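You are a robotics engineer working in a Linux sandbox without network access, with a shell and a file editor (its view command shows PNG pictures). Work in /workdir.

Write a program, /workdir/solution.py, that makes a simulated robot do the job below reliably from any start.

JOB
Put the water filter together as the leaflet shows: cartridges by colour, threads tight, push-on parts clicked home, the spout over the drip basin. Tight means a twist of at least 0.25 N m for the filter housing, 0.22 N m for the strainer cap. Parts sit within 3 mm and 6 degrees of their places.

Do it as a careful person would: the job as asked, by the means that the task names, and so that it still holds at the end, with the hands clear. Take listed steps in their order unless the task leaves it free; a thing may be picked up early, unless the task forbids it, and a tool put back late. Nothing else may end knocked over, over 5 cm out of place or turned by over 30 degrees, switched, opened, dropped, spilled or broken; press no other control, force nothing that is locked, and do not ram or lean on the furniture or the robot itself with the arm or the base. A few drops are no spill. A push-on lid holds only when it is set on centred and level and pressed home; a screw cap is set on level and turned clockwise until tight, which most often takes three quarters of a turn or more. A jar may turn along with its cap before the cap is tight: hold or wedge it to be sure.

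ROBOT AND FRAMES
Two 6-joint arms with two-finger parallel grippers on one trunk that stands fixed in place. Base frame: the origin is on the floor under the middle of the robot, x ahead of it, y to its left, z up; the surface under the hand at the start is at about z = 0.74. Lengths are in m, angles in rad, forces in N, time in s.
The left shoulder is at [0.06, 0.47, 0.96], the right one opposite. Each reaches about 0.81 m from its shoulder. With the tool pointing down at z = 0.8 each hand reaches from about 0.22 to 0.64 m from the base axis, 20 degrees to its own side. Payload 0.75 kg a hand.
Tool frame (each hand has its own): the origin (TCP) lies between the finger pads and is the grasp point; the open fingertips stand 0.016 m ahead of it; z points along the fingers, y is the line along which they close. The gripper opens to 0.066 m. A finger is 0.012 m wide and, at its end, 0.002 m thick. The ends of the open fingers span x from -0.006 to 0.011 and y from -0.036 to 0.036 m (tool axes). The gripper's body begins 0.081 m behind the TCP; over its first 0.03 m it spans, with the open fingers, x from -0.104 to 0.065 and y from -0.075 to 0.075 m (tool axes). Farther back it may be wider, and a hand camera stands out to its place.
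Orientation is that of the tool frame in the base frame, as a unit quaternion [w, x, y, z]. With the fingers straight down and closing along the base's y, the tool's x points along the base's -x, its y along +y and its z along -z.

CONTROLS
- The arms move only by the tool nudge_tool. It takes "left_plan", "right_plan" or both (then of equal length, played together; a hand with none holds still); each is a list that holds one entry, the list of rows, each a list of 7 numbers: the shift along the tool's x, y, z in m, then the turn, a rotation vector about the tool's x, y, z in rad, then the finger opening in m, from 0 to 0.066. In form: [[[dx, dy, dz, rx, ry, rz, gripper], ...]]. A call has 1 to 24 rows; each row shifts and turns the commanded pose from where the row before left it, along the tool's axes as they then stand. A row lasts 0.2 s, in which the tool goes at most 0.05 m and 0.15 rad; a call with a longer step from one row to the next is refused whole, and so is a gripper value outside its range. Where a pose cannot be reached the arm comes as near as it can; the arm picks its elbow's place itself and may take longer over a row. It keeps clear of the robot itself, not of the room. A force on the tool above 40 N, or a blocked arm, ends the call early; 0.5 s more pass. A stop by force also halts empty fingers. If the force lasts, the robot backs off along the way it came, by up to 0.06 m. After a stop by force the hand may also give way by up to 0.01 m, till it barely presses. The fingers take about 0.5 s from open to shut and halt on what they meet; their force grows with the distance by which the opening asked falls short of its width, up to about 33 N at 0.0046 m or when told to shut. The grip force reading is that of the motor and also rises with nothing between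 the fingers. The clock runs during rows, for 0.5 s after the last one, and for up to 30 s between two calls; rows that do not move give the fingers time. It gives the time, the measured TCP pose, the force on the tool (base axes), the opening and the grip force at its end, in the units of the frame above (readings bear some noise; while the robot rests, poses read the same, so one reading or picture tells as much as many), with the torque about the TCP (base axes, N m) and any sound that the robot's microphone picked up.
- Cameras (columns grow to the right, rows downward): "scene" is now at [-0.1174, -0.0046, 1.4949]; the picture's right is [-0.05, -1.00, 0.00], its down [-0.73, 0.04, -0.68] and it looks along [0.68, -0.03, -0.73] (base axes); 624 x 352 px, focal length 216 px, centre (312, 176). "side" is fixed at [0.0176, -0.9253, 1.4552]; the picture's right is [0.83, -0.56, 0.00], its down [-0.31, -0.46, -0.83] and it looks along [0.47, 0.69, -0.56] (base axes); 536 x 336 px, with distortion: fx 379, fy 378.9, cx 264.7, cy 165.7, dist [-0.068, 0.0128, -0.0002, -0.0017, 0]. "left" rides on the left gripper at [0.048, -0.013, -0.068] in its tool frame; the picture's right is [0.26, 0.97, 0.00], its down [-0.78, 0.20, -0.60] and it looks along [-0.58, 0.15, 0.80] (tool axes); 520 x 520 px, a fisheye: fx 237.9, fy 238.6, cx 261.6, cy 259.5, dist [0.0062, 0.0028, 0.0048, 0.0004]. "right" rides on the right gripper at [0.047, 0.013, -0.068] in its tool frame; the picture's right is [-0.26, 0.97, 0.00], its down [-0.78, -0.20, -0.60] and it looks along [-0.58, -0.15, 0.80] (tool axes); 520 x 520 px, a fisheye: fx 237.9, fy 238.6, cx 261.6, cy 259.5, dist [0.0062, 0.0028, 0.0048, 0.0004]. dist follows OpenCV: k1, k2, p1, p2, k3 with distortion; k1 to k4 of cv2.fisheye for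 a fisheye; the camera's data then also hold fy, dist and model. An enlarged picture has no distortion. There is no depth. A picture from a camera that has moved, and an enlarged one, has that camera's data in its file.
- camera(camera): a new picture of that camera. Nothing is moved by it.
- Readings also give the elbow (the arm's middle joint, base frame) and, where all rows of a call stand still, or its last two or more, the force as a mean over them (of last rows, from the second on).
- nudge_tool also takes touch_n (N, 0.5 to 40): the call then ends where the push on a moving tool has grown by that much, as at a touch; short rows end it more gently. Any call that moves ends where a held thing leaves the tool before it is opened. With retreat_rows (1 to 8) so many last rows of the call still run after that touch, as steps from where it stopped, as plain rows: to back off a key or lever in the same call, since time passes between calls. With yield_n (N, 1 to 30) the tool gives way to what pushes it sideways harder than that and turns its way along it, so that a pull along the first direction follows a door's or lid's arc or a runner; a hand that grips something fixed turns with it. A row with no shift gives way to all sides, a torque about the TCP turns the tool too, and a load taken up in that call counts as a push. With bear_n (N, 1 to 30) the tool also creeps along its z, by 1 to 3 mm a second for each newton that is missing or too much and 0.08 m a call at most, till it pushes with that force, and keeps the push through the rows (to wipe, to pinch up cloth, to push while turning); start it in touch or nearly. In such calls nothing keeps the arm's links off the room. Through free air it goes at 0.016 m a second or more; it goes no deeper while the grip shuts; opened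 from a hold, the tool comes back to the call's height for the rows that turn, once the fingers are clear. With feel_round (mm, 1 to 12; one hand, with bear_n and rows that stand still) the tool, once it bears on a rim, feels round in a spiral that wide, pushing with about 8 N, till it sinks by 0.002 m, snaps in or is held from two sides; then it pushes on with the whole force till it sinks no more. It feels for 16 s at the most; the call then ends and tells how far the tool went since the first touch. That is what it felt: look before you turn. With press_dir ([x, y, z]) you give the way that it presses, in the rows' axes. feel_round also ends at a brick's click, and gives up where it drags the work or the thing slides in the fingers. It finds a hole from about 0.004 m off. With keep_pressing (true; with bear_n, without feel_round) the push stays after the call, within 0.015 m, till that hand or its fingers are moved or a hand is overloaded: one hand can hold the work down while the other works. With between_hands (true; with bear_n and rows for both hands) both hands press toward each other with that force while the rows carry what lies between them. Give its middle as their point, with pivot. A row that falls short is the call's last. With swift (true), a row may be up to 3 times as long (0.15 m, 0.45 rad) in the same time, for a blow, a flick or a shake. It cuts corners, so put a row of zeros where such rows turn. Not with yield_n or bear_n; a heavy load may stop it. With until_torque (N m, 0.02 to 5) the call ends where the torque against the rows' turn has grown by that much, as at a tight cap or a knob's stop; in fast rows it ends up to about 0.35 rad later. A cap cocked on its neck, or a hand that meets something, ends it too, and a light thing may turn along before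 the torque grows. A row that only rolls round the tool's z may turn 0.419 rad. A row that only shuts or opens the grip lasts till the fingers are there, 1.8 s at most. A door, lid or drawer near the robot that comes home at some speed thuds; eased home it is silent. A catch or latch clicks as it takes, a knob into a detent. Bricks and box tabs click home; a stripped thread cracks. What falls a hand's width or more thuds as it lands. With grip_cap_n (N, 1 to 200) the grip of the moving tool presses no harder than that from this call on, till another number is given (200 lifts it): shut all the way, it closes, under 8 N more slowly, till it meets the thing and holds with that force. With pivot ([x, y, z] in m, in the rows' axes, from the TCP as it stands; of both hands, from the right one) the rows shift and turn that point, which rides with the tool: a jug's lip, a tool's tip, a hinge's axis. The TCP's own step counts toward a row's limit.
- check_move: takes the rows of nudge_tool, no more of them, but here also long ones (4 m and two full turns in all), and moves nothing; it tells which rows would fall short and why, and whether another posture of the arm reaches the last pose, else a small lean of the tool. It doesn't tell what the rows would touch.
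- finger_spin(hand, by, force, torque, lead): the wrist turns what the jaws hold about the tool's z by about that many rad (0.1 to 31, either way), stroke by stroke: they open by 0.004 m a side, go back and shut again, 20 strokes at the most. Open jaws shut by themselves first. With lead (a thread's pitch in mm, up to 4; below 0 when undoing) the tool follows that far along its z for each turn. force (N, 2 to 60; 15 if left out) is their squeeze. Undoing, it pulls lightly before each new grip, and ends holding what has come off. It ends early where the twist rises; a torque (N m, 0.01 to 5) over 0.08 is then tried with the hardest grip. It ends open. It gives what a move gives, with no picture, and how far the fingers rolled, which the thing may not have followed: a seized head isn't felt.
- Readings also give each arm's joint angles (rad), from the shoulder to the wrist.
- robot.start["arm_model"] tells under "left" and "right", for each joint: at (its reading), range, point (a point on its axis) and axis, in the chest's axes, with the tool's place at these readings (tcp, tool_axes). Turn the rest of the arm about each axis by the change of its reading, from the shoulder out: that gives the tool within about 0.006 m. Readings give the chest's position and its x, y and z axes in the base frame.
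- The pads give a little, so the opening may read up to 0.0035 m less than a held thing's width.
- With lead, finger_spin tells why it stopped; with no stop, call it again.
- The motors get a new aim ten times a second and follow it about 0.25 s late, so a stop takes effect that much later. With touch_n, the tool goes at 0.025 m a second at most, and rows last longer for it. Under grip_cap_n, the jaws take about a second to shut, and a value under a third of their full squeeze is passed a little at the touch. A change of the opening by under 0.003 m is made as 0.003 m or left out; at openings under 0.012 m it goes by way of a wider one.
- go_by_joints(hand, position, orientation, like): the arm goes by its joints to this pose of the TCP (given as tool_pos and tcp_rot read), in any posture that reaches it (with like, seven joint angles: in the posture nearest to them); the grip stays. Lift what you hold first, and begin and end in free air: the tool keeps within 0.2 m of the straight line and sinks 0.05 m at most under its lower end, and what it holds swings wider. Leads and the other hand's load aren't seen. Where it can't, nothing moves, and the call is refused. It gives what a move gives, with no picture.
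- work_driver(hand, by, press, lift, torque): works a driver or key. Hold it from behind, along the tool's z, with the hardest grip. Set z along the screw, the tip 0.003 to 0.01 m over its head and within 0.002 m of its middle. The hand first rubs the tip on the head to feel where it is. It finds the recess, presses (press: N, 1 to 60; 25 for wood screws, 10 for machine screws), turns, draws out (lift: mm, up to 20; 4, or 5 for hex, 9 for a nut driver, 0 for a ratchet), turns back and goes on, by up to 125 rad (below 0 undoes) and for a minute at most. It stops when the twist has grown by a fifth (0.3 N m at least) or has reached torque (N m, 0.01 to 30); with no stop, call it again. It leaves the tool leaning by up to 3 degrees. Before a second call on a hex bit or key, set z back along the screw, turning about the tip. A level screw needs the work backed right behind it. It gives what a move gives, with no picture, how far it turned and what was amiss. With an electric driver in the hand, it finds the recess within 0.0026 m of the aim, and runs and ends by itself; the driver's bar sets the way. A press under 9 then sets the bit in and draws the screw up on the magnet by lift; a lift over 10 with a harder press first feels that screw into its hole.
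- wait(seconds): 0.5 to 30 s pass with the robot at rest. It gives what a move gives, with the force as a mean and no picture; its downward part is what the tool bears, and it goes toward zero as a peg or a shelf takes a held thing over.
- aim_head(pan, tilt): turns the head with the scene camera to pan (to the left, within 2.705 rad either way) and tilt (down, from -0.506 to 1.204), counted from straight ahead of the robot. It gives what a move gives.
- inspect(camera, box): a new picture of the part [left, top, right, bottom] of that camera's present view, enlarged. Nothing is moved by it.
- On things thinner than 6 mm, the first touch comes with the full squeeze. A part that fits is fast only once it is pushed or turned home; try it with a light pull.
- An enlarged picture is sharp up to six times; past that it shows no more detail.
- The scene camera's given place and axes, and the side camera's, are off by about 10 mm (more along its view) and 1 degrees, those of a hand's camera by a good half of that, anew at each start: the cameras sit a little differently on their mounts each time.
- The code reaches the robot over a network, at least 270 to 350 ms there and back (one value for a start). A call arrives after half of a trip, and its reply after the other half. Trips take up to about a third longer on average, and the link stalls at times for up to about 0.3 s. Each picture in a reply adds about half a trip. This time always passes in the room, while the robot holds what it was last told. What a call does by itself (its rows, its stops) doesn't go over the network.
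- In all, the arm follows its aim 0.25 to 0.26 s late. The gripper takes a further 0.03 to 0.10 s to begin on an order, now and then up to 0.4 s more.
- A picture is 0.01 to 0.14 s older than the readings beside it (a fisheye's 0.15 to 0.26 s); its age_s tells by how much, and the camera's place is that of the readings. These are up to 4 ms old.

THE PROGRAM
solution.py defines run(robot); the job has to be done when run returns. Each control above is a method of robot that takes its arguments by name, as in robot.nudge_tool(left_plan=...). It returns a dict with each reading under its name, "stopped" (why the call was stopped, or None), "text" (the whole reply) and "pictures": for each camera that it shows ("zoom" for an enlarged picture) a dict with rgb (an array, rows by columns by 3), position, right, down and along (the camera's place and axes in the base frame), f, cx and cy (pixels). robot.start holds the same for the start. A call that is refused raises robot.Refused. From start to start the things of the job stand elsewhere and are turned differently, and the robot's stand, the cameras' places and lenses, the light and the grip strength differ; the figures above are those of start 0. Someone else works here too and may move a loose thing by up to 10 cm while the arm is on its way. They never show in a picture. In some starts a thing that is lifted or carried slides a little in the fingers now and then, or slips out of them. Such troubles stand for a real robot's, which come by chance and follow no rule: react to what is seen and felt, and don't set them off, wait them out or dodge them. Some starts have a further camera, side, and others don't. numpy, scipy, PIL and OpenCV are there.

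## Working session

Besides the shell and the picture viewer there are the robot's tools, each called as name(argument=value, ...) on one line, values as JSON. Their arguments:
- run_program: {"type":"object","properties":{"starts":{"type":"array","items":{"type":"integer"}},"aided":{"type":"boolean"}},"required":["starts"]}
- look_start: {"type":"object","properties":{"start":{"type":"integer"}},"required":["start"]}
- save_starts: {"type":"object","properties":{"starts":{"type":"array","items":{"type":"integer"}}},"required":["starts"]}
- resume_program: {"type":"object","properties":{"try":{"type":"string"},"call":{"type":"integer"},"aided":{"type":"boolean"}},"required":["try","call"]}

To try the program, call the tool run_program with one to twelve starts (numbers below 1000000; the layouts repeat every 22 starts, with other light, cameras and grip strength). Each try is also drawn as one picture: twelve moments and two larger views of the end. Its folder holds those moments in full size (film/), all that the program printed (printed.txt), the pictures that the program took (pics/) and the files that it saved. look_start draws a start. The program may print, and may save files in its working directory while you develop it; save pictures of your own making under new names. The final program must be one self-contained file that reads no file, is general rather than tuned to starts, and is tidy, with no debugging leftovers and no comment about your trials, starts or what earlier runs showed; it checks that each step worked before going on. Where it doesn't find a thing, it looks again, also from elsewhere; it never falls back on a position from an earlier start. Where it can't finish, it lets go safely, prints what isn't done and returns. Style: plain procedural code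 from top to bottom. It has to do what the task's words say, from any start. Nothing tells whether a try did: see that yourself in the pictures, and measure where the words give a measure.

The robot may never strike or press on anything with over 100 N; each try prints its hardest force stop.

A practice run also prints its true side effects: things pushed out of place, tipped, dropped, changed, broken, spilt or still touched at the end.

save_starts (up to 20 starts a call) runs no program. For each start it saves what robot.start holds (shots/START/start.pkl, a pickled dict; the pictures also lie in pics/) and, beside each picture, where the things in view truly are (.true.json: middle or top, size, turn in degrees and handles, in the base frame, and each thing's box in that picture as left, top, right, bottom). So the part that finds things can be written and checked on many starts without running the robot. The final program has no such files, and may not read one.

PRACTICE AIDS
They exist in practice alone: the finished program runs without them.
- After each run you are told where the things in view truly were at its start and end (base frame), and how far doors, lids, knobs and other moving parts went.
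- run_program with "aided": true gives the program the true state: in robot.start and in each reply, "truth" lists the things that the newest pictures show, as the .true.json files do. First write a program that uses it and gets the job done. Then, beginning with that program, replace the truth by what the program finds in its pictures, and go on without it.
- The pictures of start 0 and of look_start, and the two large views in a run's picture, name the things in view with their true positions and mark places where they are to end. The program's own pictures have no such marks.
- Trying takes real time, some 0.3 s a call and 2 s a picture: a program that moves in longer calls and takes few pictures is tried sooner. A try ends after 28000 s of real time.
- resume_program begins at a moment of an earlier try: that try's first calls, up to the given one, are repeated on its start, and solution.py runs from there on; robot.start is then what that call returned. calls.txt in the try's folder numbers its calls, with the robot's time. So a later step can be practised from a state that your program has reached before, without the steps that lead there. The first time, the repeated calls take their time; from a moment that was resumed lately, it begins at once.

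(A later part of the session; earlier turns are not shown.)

View /workdir/view/a.png

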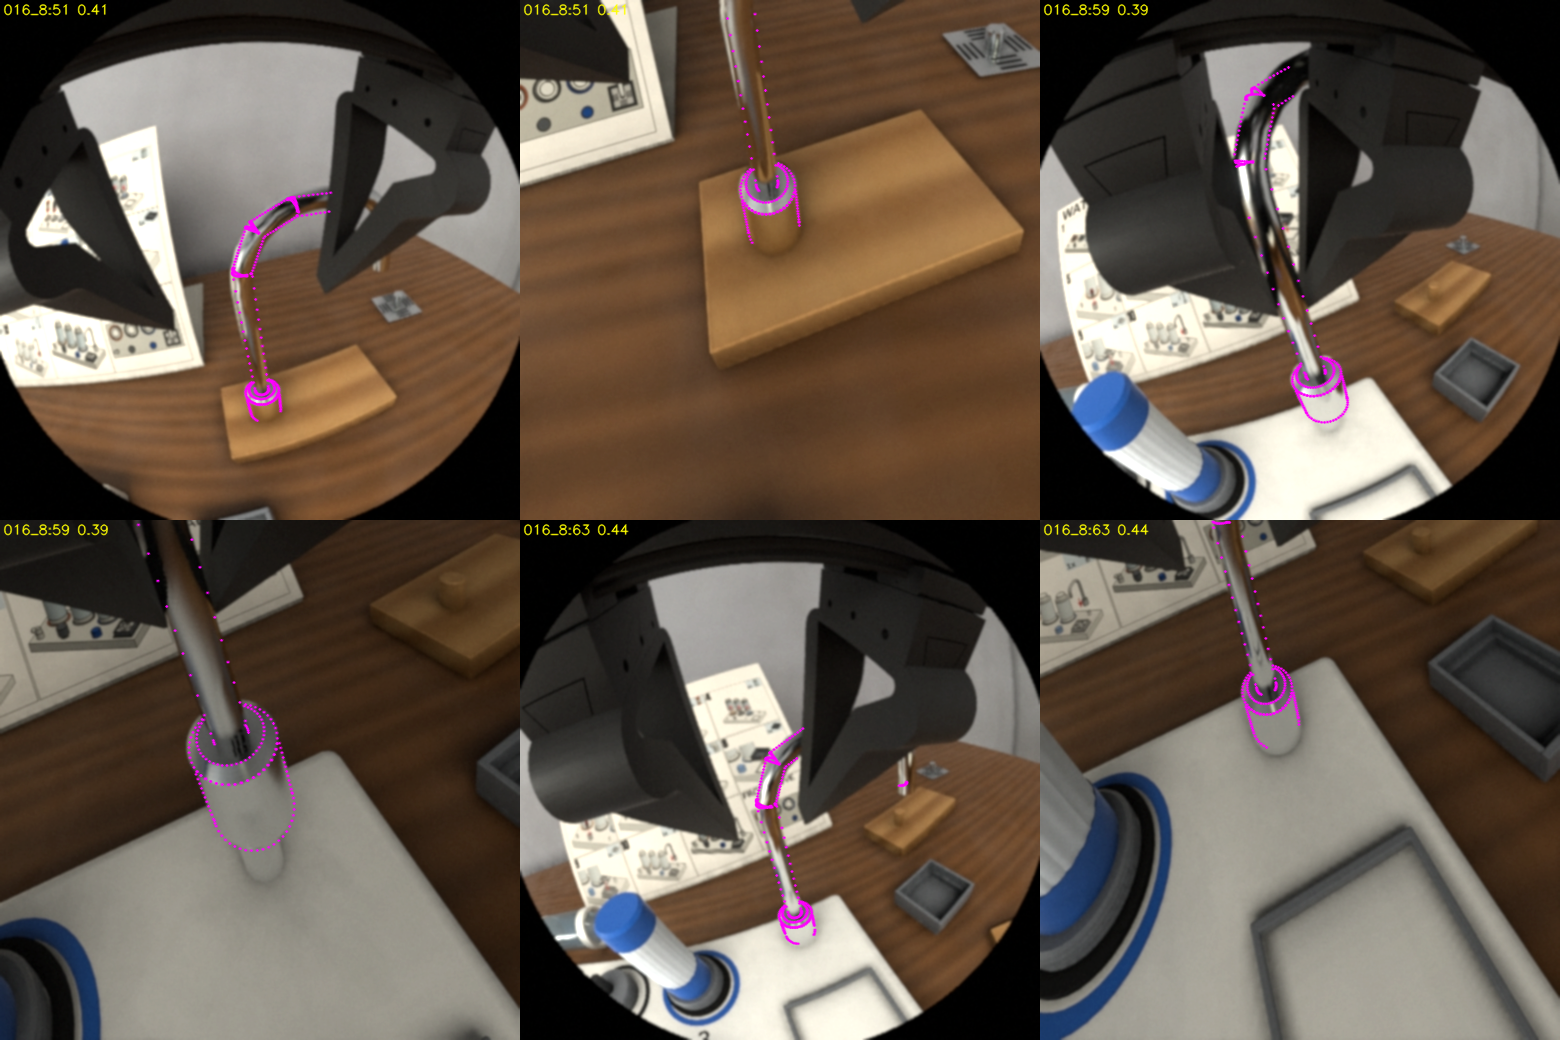

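```bash
cd /workdir; wc -l src/* exp/* tools/*
```

```text
   104 src/a_geometry.py
   109 src/b_solids.py
   118 src/c_things.py
   140 src/d_pictures.py
   297 src/e_arm.py
    76 src/f_find.py
   226 src/g_plan.py
    93 src/h_survey.py
   195 src/i_handling.py
   236 src/j_mounting.py
    92 exp/devlog.py
    29 exp/e1.py
    19 exp/e2.py
    64 exp/e3.py
    89 exp/e4.py
    11 exp/e5.py
    23 exp/e6.py
    21 exp/e7.py
    63 exp/lib0.py
    32 exp/survey.py
    65 exp/trace.py
    14 tools/armerr.py
    35 tools/armfit.py
    30 tools/basefit.py
    26 tools/basefit2.py
     7 tools/bases.py
     3 tools/build.py
    27 tools/bundle.py
    13 tools/calls.py
    11 tools/cam.py
    23 tools/creepfit.py
    26 tools/dev.py
     1 tools/fake.py
    35 tools/fingerfit.py
    17 tools/fr.py
    15 tools/handgrid.py
     3 tools/lg.sh
    14 tools/mont.py
    38 tools/partfit.py
    32 tools/plantest.py
     8 tools/plot.py
    29 tools/quant.py
    19 tools/refine.py
    15 tools/refine1.py
     7 tools/refine2.py
    20 tools/refine3.py
    30 tools/seatcheck.py
    14 tools/showfit.py
    50 tools/spoutfit.py
    19 tools/stiff.py
    21 tools/truthparts.py
    14 tools/truthtab.py
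  2718 total
```

```bash
cd /workdir; cat src/a_geometry.py src/b_solids.py src/c_things.py
```

```text
import functools
import itertools

import cv2
import numpy as np
from scipy.ndimage import distance_transform_edt
from scipy.optimize import least_squares
from scipy.spatial.transform import Rotation

# ---------------------------------------------------------------- poses

DEG = np.pi / 180
UP = np.array([0.0, 0.0, 1.0])


def turn(vector):
    return cv2.Rodrigues(np.asarray(vector, float))[0]


def turn_vector(R):
    return Rotation.from_matrix(R).as_rotvec()


def rot(axis, angle):
    R = np.zeros(np.shape(angle) + (3, 3))
    i, j = (axis + 1) % 3, (axis + 2) % 3
    R[..., axis, axis] = 1
    R[..., i, i] = R[..., j, j] = np.cos(angle)
    R[..., j, i], R[..., i, j] = np.sin(angle), -np.sin(angle)
    return R


def rot_x(angle):
    return rot(0, angle)


def rot_y(angle):
    return rot(1, angle)


def rot_z(angle):
    return rot(2, angle)


def pose(p=(0, 0, 0), R=np.eye(3)):
    T = np.zeros(np.broadcast_shapes(np.shape(p)[:-1], R.shape[:-2]) + (4, 4))
    T[..., :3, :3], T[..., :3, 3], T[..., 3, 3] = R, p, 1
    return T


def inv(T):
    return np.linalg.inv(T)


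def apply(T, points):
    """Points carried by a pose, or by each of a stack of poses."""
    return np.asarray(points, float) @ np.swapaxes(T[..., :3, :3], -1, -2) + (T[:3, 3] if T.ndim == 2 else T[:, None, :3, 3])


def shifted(T, by):
    return pose(by) @ T


def turned_about(centre, R):
    """The motion that turns the room by R about a point."""
    return pose(centre - R @ centre, R)


def unit(v):
    return v / np.maximum(np.linalg.norm(v, axis=-1, keepdims=True), 1e-12)


def wrap(angle, period=2 * np.pi):
    return (angle + period / 2) % period - period / 2


def heading(v):
    return np.arctan2(v[..., 1], v[..., 0])


def angle_between(a, b):
    return np.arccos(np.clip(unit(a) @ unit(b), -1, 1))


def turn_onto(a, b):
    """The shortest turn that takes direction a to direction b."""
    return turn(unit(np.cross(a, b)) * angle_between(a, b))


def twist(u, centre):
    """The motion that shifts by u[:3] and turns by the rotation vector u[3:] about centre."""
    return shifted(turned_about(centre, turn(u[3:])), u[:3])


def difference(goal, T):
    """The shift and the turn that take pose T to the goal."""
    return np.append(goal[:3, 3] - T[:3, 3], turn_vector(goal[:3, :3] @ T[:3, :3].T))


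def levelled(T):
    """The pose with its z axis set straight up."""
    return pose(T[:3, 3], turn_onto(T[:3, 2], UP) @ T[:3, :3])


# ---------------------------------------------------------------- solids


def cyl(radius, z0, z1, colour, at=(0, 0), hole=0.0, frame=None, top=None):
    """A cylinder or, with another radius at its top, a cone."""
    T, top = pose([at[0], at[1], (z0 + z1) / 2]), radius if top is None else top
    return dict(round=True, T=T if frame is None else frame @ T, hole=hole, colour=colour, shaded=False,
                flare=np.full(2, (top - radius) / (z1 - z0)), half=np.array([radius + top, radius + top, z1 - z0]) / 2)


def capped(radius, z0, z1, bevel, colour, at=(0, 0), hole=0.0, frame=None):
    """A cylinder with a bevel round its top."""
    return [cyl(radius, z0, z1 - bevel, colour, at, hole, frame), cyl(radius, z1 - bevel, z1, colour, at, 0, frame, radius - bevel)]


def box(hx, hy, z0, z1, colour, at=(0, 0), hole=0.0, frame=None, flare=(0, 0)):
    """A box whose half widths, hx and hy at mid height, grow by flare for each metre along z."""
    return dict(cyl(hx, z0, z1, colour, at, hole, frame), round=False, flare=np.array(flare, float), shaded=not any(flare),
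                half=np.array([hx, hy, (z1 - z0) / 2]))


def bulk(solid):
    """The radius of a ball that holds a solid."""
    return np.linalg.norm(solid["half"]) * (1 + abs(solid["flare"]).sum() * (not solid["round"]))


def moved(T, solids):
    return [dict(s, T=T @ s["T"]) for s in solids]


def span(o, d, half, solid):
    """Where rays enter and leave an endless round or square bar along z, which may taper."""
    if solid["round"]:
        radius, growth = half[0] + solid["flare"][0] * o[2], solid["flare"][0] * d[:, 2]
        a = d[:, 0] ** 2 + d[:, 1] ** 2 - growth ** 2 + 1e-12
        b = (d[:, :2] @ o[:2] - radius * growth) / a
        disc = b * b - (o[:2] @ o[:2] - radius ** 2) / a
        root = np.sign(a) * np.sqrt(np.maximum(disc, 0))
        enter, leave = np.where((a < 0) & (growth < 0), -np.inf, -b - root), np.where((a < 0) & (growth > 0), np.inf, -b + root)
        return np.where(disc > 0, enter, np.inf), np.where(disc > 0, leave, -np.inf)
    normals = np.column_stack([[1, -1, 0, 0], [0, 0, 1, -1], -np.repeat(solid["flare"], 2)])
    outward = normals @ d.T
    t = (np.repeat(half[:2], 2) - normals @ o)[:, None] / outward
    return np.where(outward < 0, t, -np.inf).max(0), np.where(outward > 0, t, np.inf).min(0)


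def cast(solids, eye, rays):
    """For each ray the distance to the first solid, its index (-1 for none) and how level its face lies."""
    depth, index, level = np.full(len(rays), np.inf), np.full(len(rays), -1), np.ones(len(rays))
    for i, s in enumerate(solids):
        R, towards = s["T"][:3, :3], s["T"][:3, 3] - eye
        near = np.flatnonzero((rays @ towards) ** 2 >= towards @ towards - bulk(s) ** 2)
        if not len(near):
            continue
        o, d = -towards @ R, rays[near] @ R + 1e-12
        za, zb = (-s["half"][2] - o[2]) / d[:, 2], (s["half"][2] - o[2]) / d[:, 2]
        cap = np.minimum(za, zb)
        enter, leave = span(o, d, s["half"], s)
        enter, leave = np.maximum(enter, cap), np.minimum(leave, np.maximum(za, zb))
        if s["hole"]:
            h0, h1 = span(o, d, np.full(2, s["hole"]), s)
            enter = np.where((h0 < enter) & (enter < h1), h1, enter)
        hit = (enter < leave) & (enter > 0) & (enter < depth[near])
        depth[near[hit]], index[near[hit]] = enter[hit], i
        level[near[hit]] = np.where(enter[hit] == cap[hit], abs(R[2, 2]), 0.6 * np.hypot(R[2, 0], R[2, 1])) if s["shaded"] else 1
    return depth, index, level


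def outline(solids, eye):
    """Points along the edges and the silhouettes of solids: place, tangent, length stood for and owner."""
    ring = (np.arange(48) + 0.5) * 2 * np.pi / 48
    radial = np.stack([np.cos(ring), np.sin(ring), 0 * ring], 1)
    along = (np.arange(14)[:, None] + 0.5) / 7 - 1
    out = []
    for i, s in enumerate(solids):
        half, pieces = s["half"], []
        sizes = [half] + ([np.array([s["hole"], s["hole"], half[2]])] if s["hole"] else [])
        if s["round"]:
            for size in sizes:
                for z in (-half[2], half[2]):
                    pieces.append((radial * (size[0] + s["flare"][0] * z) + UP * z, np.cross(UP, radial), size[0] * 2 * np.pi / 48))
            o = apply(inv(s["T"]), eye)
            for side in () if s["flare"].any() else (-1, 1):
                a = heading(o) + side * np.arccos(min(1, half[0] / max(np.hypot(o[0], o[1]), 1e-9)))
                pieces.append((half[0] * rot_z(a)[:, 0] + along * half[2] * UP, UP, half[2] / 7))
        else:
            for size in sizes:
                for k, axis in enumerate(np.eye(3)):
                    for a, b in ((1, 1), (1, -1), (-1, 1), (-1, -1)):
                        line = np.roll([0, a, b], k) + along * axis
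                        line = line * (size + line[:, 2:] * size[2] * np.append(s["flare"], 0))
                        pieces.append((line, unit(line[1] - line[0]), size[k] / 7))
        for points, tangent, length in pieces:
            n = len(points)
            out.append((apply(s["T"], points), np.broadcast_to(tangent, (n, 3)) @ s["T"][:3, :3].T,
                        np.full(n, length), np.full(n, i)))
    return [np.concatenate(column) for column in zip(*out)]


def distance_to(solids, points):
    """How far points lie outside the nearest of the solids, whose holes count as filled."""
    nearest = np.full(points.shape[:-1], np.inf)
    for s in solids:
        p = abs((points - s["T"][:3, 3]) @ s["T"][:3, :3])
        over = np.stack([np.hypot(p[..., 0], p[..., 1]), p[..., 2]], -1) - s["half"][1:] if s["round"] else p - s["half"]
        nearest = np.minimum(nearest, np.linalg.norm(np.maximum(over, 0), axis=-1) + np.minimum(over.max(-1), 0))
    return nearest


# ---------------------------------------------------------------- the things of the job

COLOURS = dict(unknown=(np.nan,) * 3, chrome=(np.nan,) * 3, table=(76, 52, 34), wood=(128, 92, 50), white=(168, 164, 159),
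               grey=(76, 77, 80), black=(26, 26, 26), orange=(160, 72, 20), blue=(24, 58, 125), red=(120, 22, 18),
               gauze=(48, 38, 32), clear=(72, 86, 92), carbon=(42, 42, 42), slotted=(85, 86, 88), finger=(26, 25, 25))

TABLE_TOP = 0.74
PLATE_TOP = 0.774
TABLE = [box(0.4, 0.85, 0.70, TABLE_TOP - 0.002, "table", (0.6, 0))]
TRUNK = [box(0.1, 0.7, 0.5, 0.89, "unknown", (0.08, 0))]

# The base's own frame lies on its plate under the middle neck, x away from the robot and y to the left.
NECKS = [(0, 0.0855), (0, 0), (0, -0.0855)]
INLET, WELL, STEM, OUTLET, FRAME = (-0.0866, 0.1055), (-0.0866, 0.0252), (-0.0866, -0.0855), (0.0177, -0.1811), (-0.0698, -0.1812)
BASE = [box(0.0786, 0.1777, TABLE_TOP - PLATE_TOP, 0, "white", (-0.0355, -0.0466)),
        cyl(0.0046, 0, 0.0157, "grey", INLET), cyl(0.0125, 0, 0.0217, "grey", WELL, 0.0088),
        cyl(0.0035, 0, 0.0128, "chrome", STEM), cyl(0.0065, 0, 0.0187, "chrome", OUTLET),
        box(0.0333, 0.0333, 0, 0.004, "grey", FRAME, 0.03)]
for neck, colour in zip(NECKS, ("orange", "black", "blue")):
    BASE += [cyl(0.036, 0, 0.0002, colour, neck, 0.0307), cyl(0.0233, 0, 0.0141, "grey", neck),
             cyl(0.0059, 0.0141, 0.034, colour, neck)]
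BASE = [dict(solid, shaded=True) for solid in BASE]

PORT = pose([0, 0, 0.009], rot_y(np.pi / 2))
SHAPES = dict(
    ring=[cyl(0.029, -0.002, 0.002, "black", hole=0.0243)],
    housing=[cyl(0.029, -0.065, -0.051, "white", hole=0.0241), cyl(0.0278, -0.051, 0.04, "clear", hole=0.0241),
             *capped(0.0285, 0.04, 0.045, 0.002, "white"), *capped(0.0188, 0.045, 0.065, 0.0013, "white")],
    gauze=[*capped(0.008, 0.006, 0.0165, 0.0008, "red"), cyl(0.0079, -0.0165, 0.006, "gauze")],
    cap=capped(0.0176, -0.0142, 0.0142, 0.0018, "grey"),
    knob=capped(0.0161, -0.0112, 0.0114, 0.003, "blue"),
    elbow=[cyl(0.011, -0.018, 0, "white", hole=0.005), *capped(0.0095, 0, 0.018, 0.002, "white"),
           cyl(0.008, 0, 0.0176, "white", frame=PORT), cyl(0.0064, 0.0176, 0.0206, "blue", frame=PORT)],
    basin=[box(0.029, 0.029, -0.01, 0.01, "grey", hole=0.0261), box(0.028, 0.028, -0.01, 0.001, "grey", hole=0.022),
           box(0.028, 0.028, -0.01, -0.007, "grey")],
    grid=[box(0.025, 0.025, -0.0105, -0.0075, "slotted"), *capped(0.006, -0.0075, 0.0105, 0.0015, "chrome")]
    + [box(0.001, 0.009, -0.0075, -0.0074, "black", (x, 0), frame=pose(R=rot_z(k * np.pi / 2))) for k in range(4) for x in (0.012, 0.017, 0.022)])
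NECK_LINE = np.array([(0, 0, 0.03), (0, 0, 0.128), (0.0097, 0, 0.1484), (0.0305, 0, 0.157), (0.0683, 0, 0.157),
                      (0.0808, 0, 0.1505), (0.0868, 0, 0.137), (0.0868, 0, 0.113)])
SHAPES["spout"] = [cyl(0.0125, 0, 0.028, "chrome", hole=0.006), cyl(0.0125, 0.028, 0.031, "chrome", top=0.0095)] + [
    cyl(0.005, 0, np.linalg.norm(b - a), "chrome", frame=pose(a, rot_y(heading((b - a)[[2, 0]])))) for a, b in zip(NECK_LINE, NECK_LINE[1:])]
for name, ends, middle in (("sediment", "orange", "white"), ("carbon", "black", "carbon"), ("membrane", "blue", "white")):
    SHAPES[name] = [cyl(0.018, -0.044, -0.022, ends), cyl(0.0176, -0.022, 0.0286, middle), *capped(0.018, 0.0286, 0.044, 0.0018, ends)]

# The stands that the rings and the spout come on, in frames on the table under the middle ring and under the spout.
RING_PITCH, RING_HEIGHT, BLOCK_HEIGHT = 0.078, 0.019, 0.016
BOARD = [box(0.0416, 0.117, 0, 0.005, "wood")] + [box(0.036, 0.006, 0.005, 0.017, "wood", (0, k * RING_PITCH)) for k in (-1, 0, 1)]
BLOCK = [box(0.0687, 0.0362, 0, BLOCK_HEIGHT, "wood", (0.033, 0))]

# The leaflet's order: each part with its place on the base, the height and the turn with which it comes to rest there,
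# and how far it sinks from where it first meets its seat.
ORDER = ([("ring", neck, 0.002, 0, 0.015) for neck in NECKS]
         + [(kind, neck, 0.059, 0, 0.0195) for kind, neck in zip(("sediment", "carbon", "membrane"), NECKS)]
         + [("housing", NECKS[k], 0.078, 0, 0.002) for k in (1, 0, 2)]
         + [("gauze", WELL, 0.0165, 0, 0.0217), ("cap", WELL, 0.029, 0, 0.007), ("knob", STEM, 0.012, 0, 0.012),
            ("elbow", INLET, 0.019, 90, 0.015), ("basin", FRAME, 0.01, 0, 0.004), ("grid", FRAME, 0.0215, 0, 0.009),
            ("spout", OUTLET, 0.001, 180, 0.018)])
PITCH, CLICKED = dict(housing=0.0033, cap=0.002), ("knob", "elbow", "spout")

# Rings and housings pass over a peg or a cartridge on their way down, so they are brought in higher than the rest.
HEADROOM = dict(ring=0.045, housing=0.102)

# ---------------------------------------------------------------- the hand

FINGER_X, FINGER_END, WIDE_OPEN = 0.0033, 0.016, 0.066
DOWNWARD = np.diag([-1.0, 1.0, -1.0])


def fingertips(gap):
    return [box(0.0096, 0.0002, 0, 0.028, "finger", flare=(0.318, 0),
                frame=pose([FINGER_X, side * gap / 2, FINGER_END], rot_x(np.pi + side * 0.08))) for side in (1, -1)]


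def fingers(gap):
    """What the fingers hide from the hand's camera."""
    return fingertips(gap) + [box(0.022, 0.0105, 0.018, 0.09, "unknown", flare=(0.32, 0.24),
                                  frame=pose([FINGER_X, side * gap / 2, FINGER_END], rot_x(np.pi + side * 0.27)))
                              for side in (1, -1)]


def hand_balls(gap):
    """Balls (x, y, z, radius) that stand for the hand in the tool's frame: the fingers first, then the rest."""
    finger = [(0.0145, 0.004, 0.0015), (0.009, 0.005, 0.0025), (0.002, 0.006, 0.0037), (-0.007, 0.007, 0.0052),
              (-0.018, 0.009, 0.007), (-0.031, 0.011, 0.01), (-0.046, 0.012, 0.014), (-0.064, 0.012, 0.015)]
    balls = [(FINGER_X + a * x, b * (gap / 2 + r), z, r) for z, x, r in finger for a in (-1, 1) for b in (-1, 1)]
    balls += [(x, y, -0.09, 0.016) for x in (-0.01, 0.01) for y in (-0.062, -0.03, 0, 0.03, 0.062)]
    balls += [(0.053, y, -0.081, 0.013) for y in (-0.013, 0.013)] + [(-0.08, y, -0.117, 0.026) for y in (-0.01, 0.01)]
    balls += [(-0.045, 0, -0.11, 0.025), (0, 0, -0.125, 0.04), (0, 0, -0.165, 0.036), (0, 0, -0.2, 0.04)]
    return np.array(balls)


def grip_lines(kind):
    """Where a part can be gripped: middle, closing direction, width, how far along the fingers, and if fit for mounting."""
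    x, y, z = np.eye(3)
    if kind == "ring":
        return [(0 * z, y, 0.058, 0.0135, True)]
    if kind == "housing":
        return [(0.0565 * z, y, 0.038, 0.008, True), (0.022 * z, y, 0.055, 0.003, False), (0 * z, y, 0.055, 0.003, False)]
    if kind == "gauze":
        return [(0.011 * z, y, 0.016, 0.0115, True)]
    if kind == "cap":
        return [(0.004 * z, y, 0.035, 0.007, True)]
    if kind == "knob":
        return [(0.003 * z, y, 0.032, 0.009, True)]
    if kind == "basin":
        return [(0.003 * z, y, 0.058, 0.011, True)]
    if kind == "grid":
        return [(0.004 * z, rot_z(a * DEG) @ y, 0.012, 0.011, True) for a in range(0, 90, 15)]
    if kind == "elbow":
        return [(0.009 * z + 0.0055 * x, x, 0.030, 0.011, True), (0 * z, z, 0.035, 0.011, False), (0.008 * z, y, 0.019, 0.011, True)]
    if kind == "spout":
        return [(h * z, rot_z(a * DEG) @ y, w, 0.005, True) for h, w in ((0.018, 0.025), (0.042, 0.01), (0.085, 0.01)) for a in range(0, 180, 10)]
    return [(0.031 * z, y, 0.036, 0.003, True), (0.01 * z, y, 0.035, 0.003, True)]


def spins(kind):
    """The turns about its own axis that leave a part looking the same."""
    return np.arange(0, 360, dict(basin=90, grid=90, elbow=360, spout=360).get(kind, 10)) * DEG
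```

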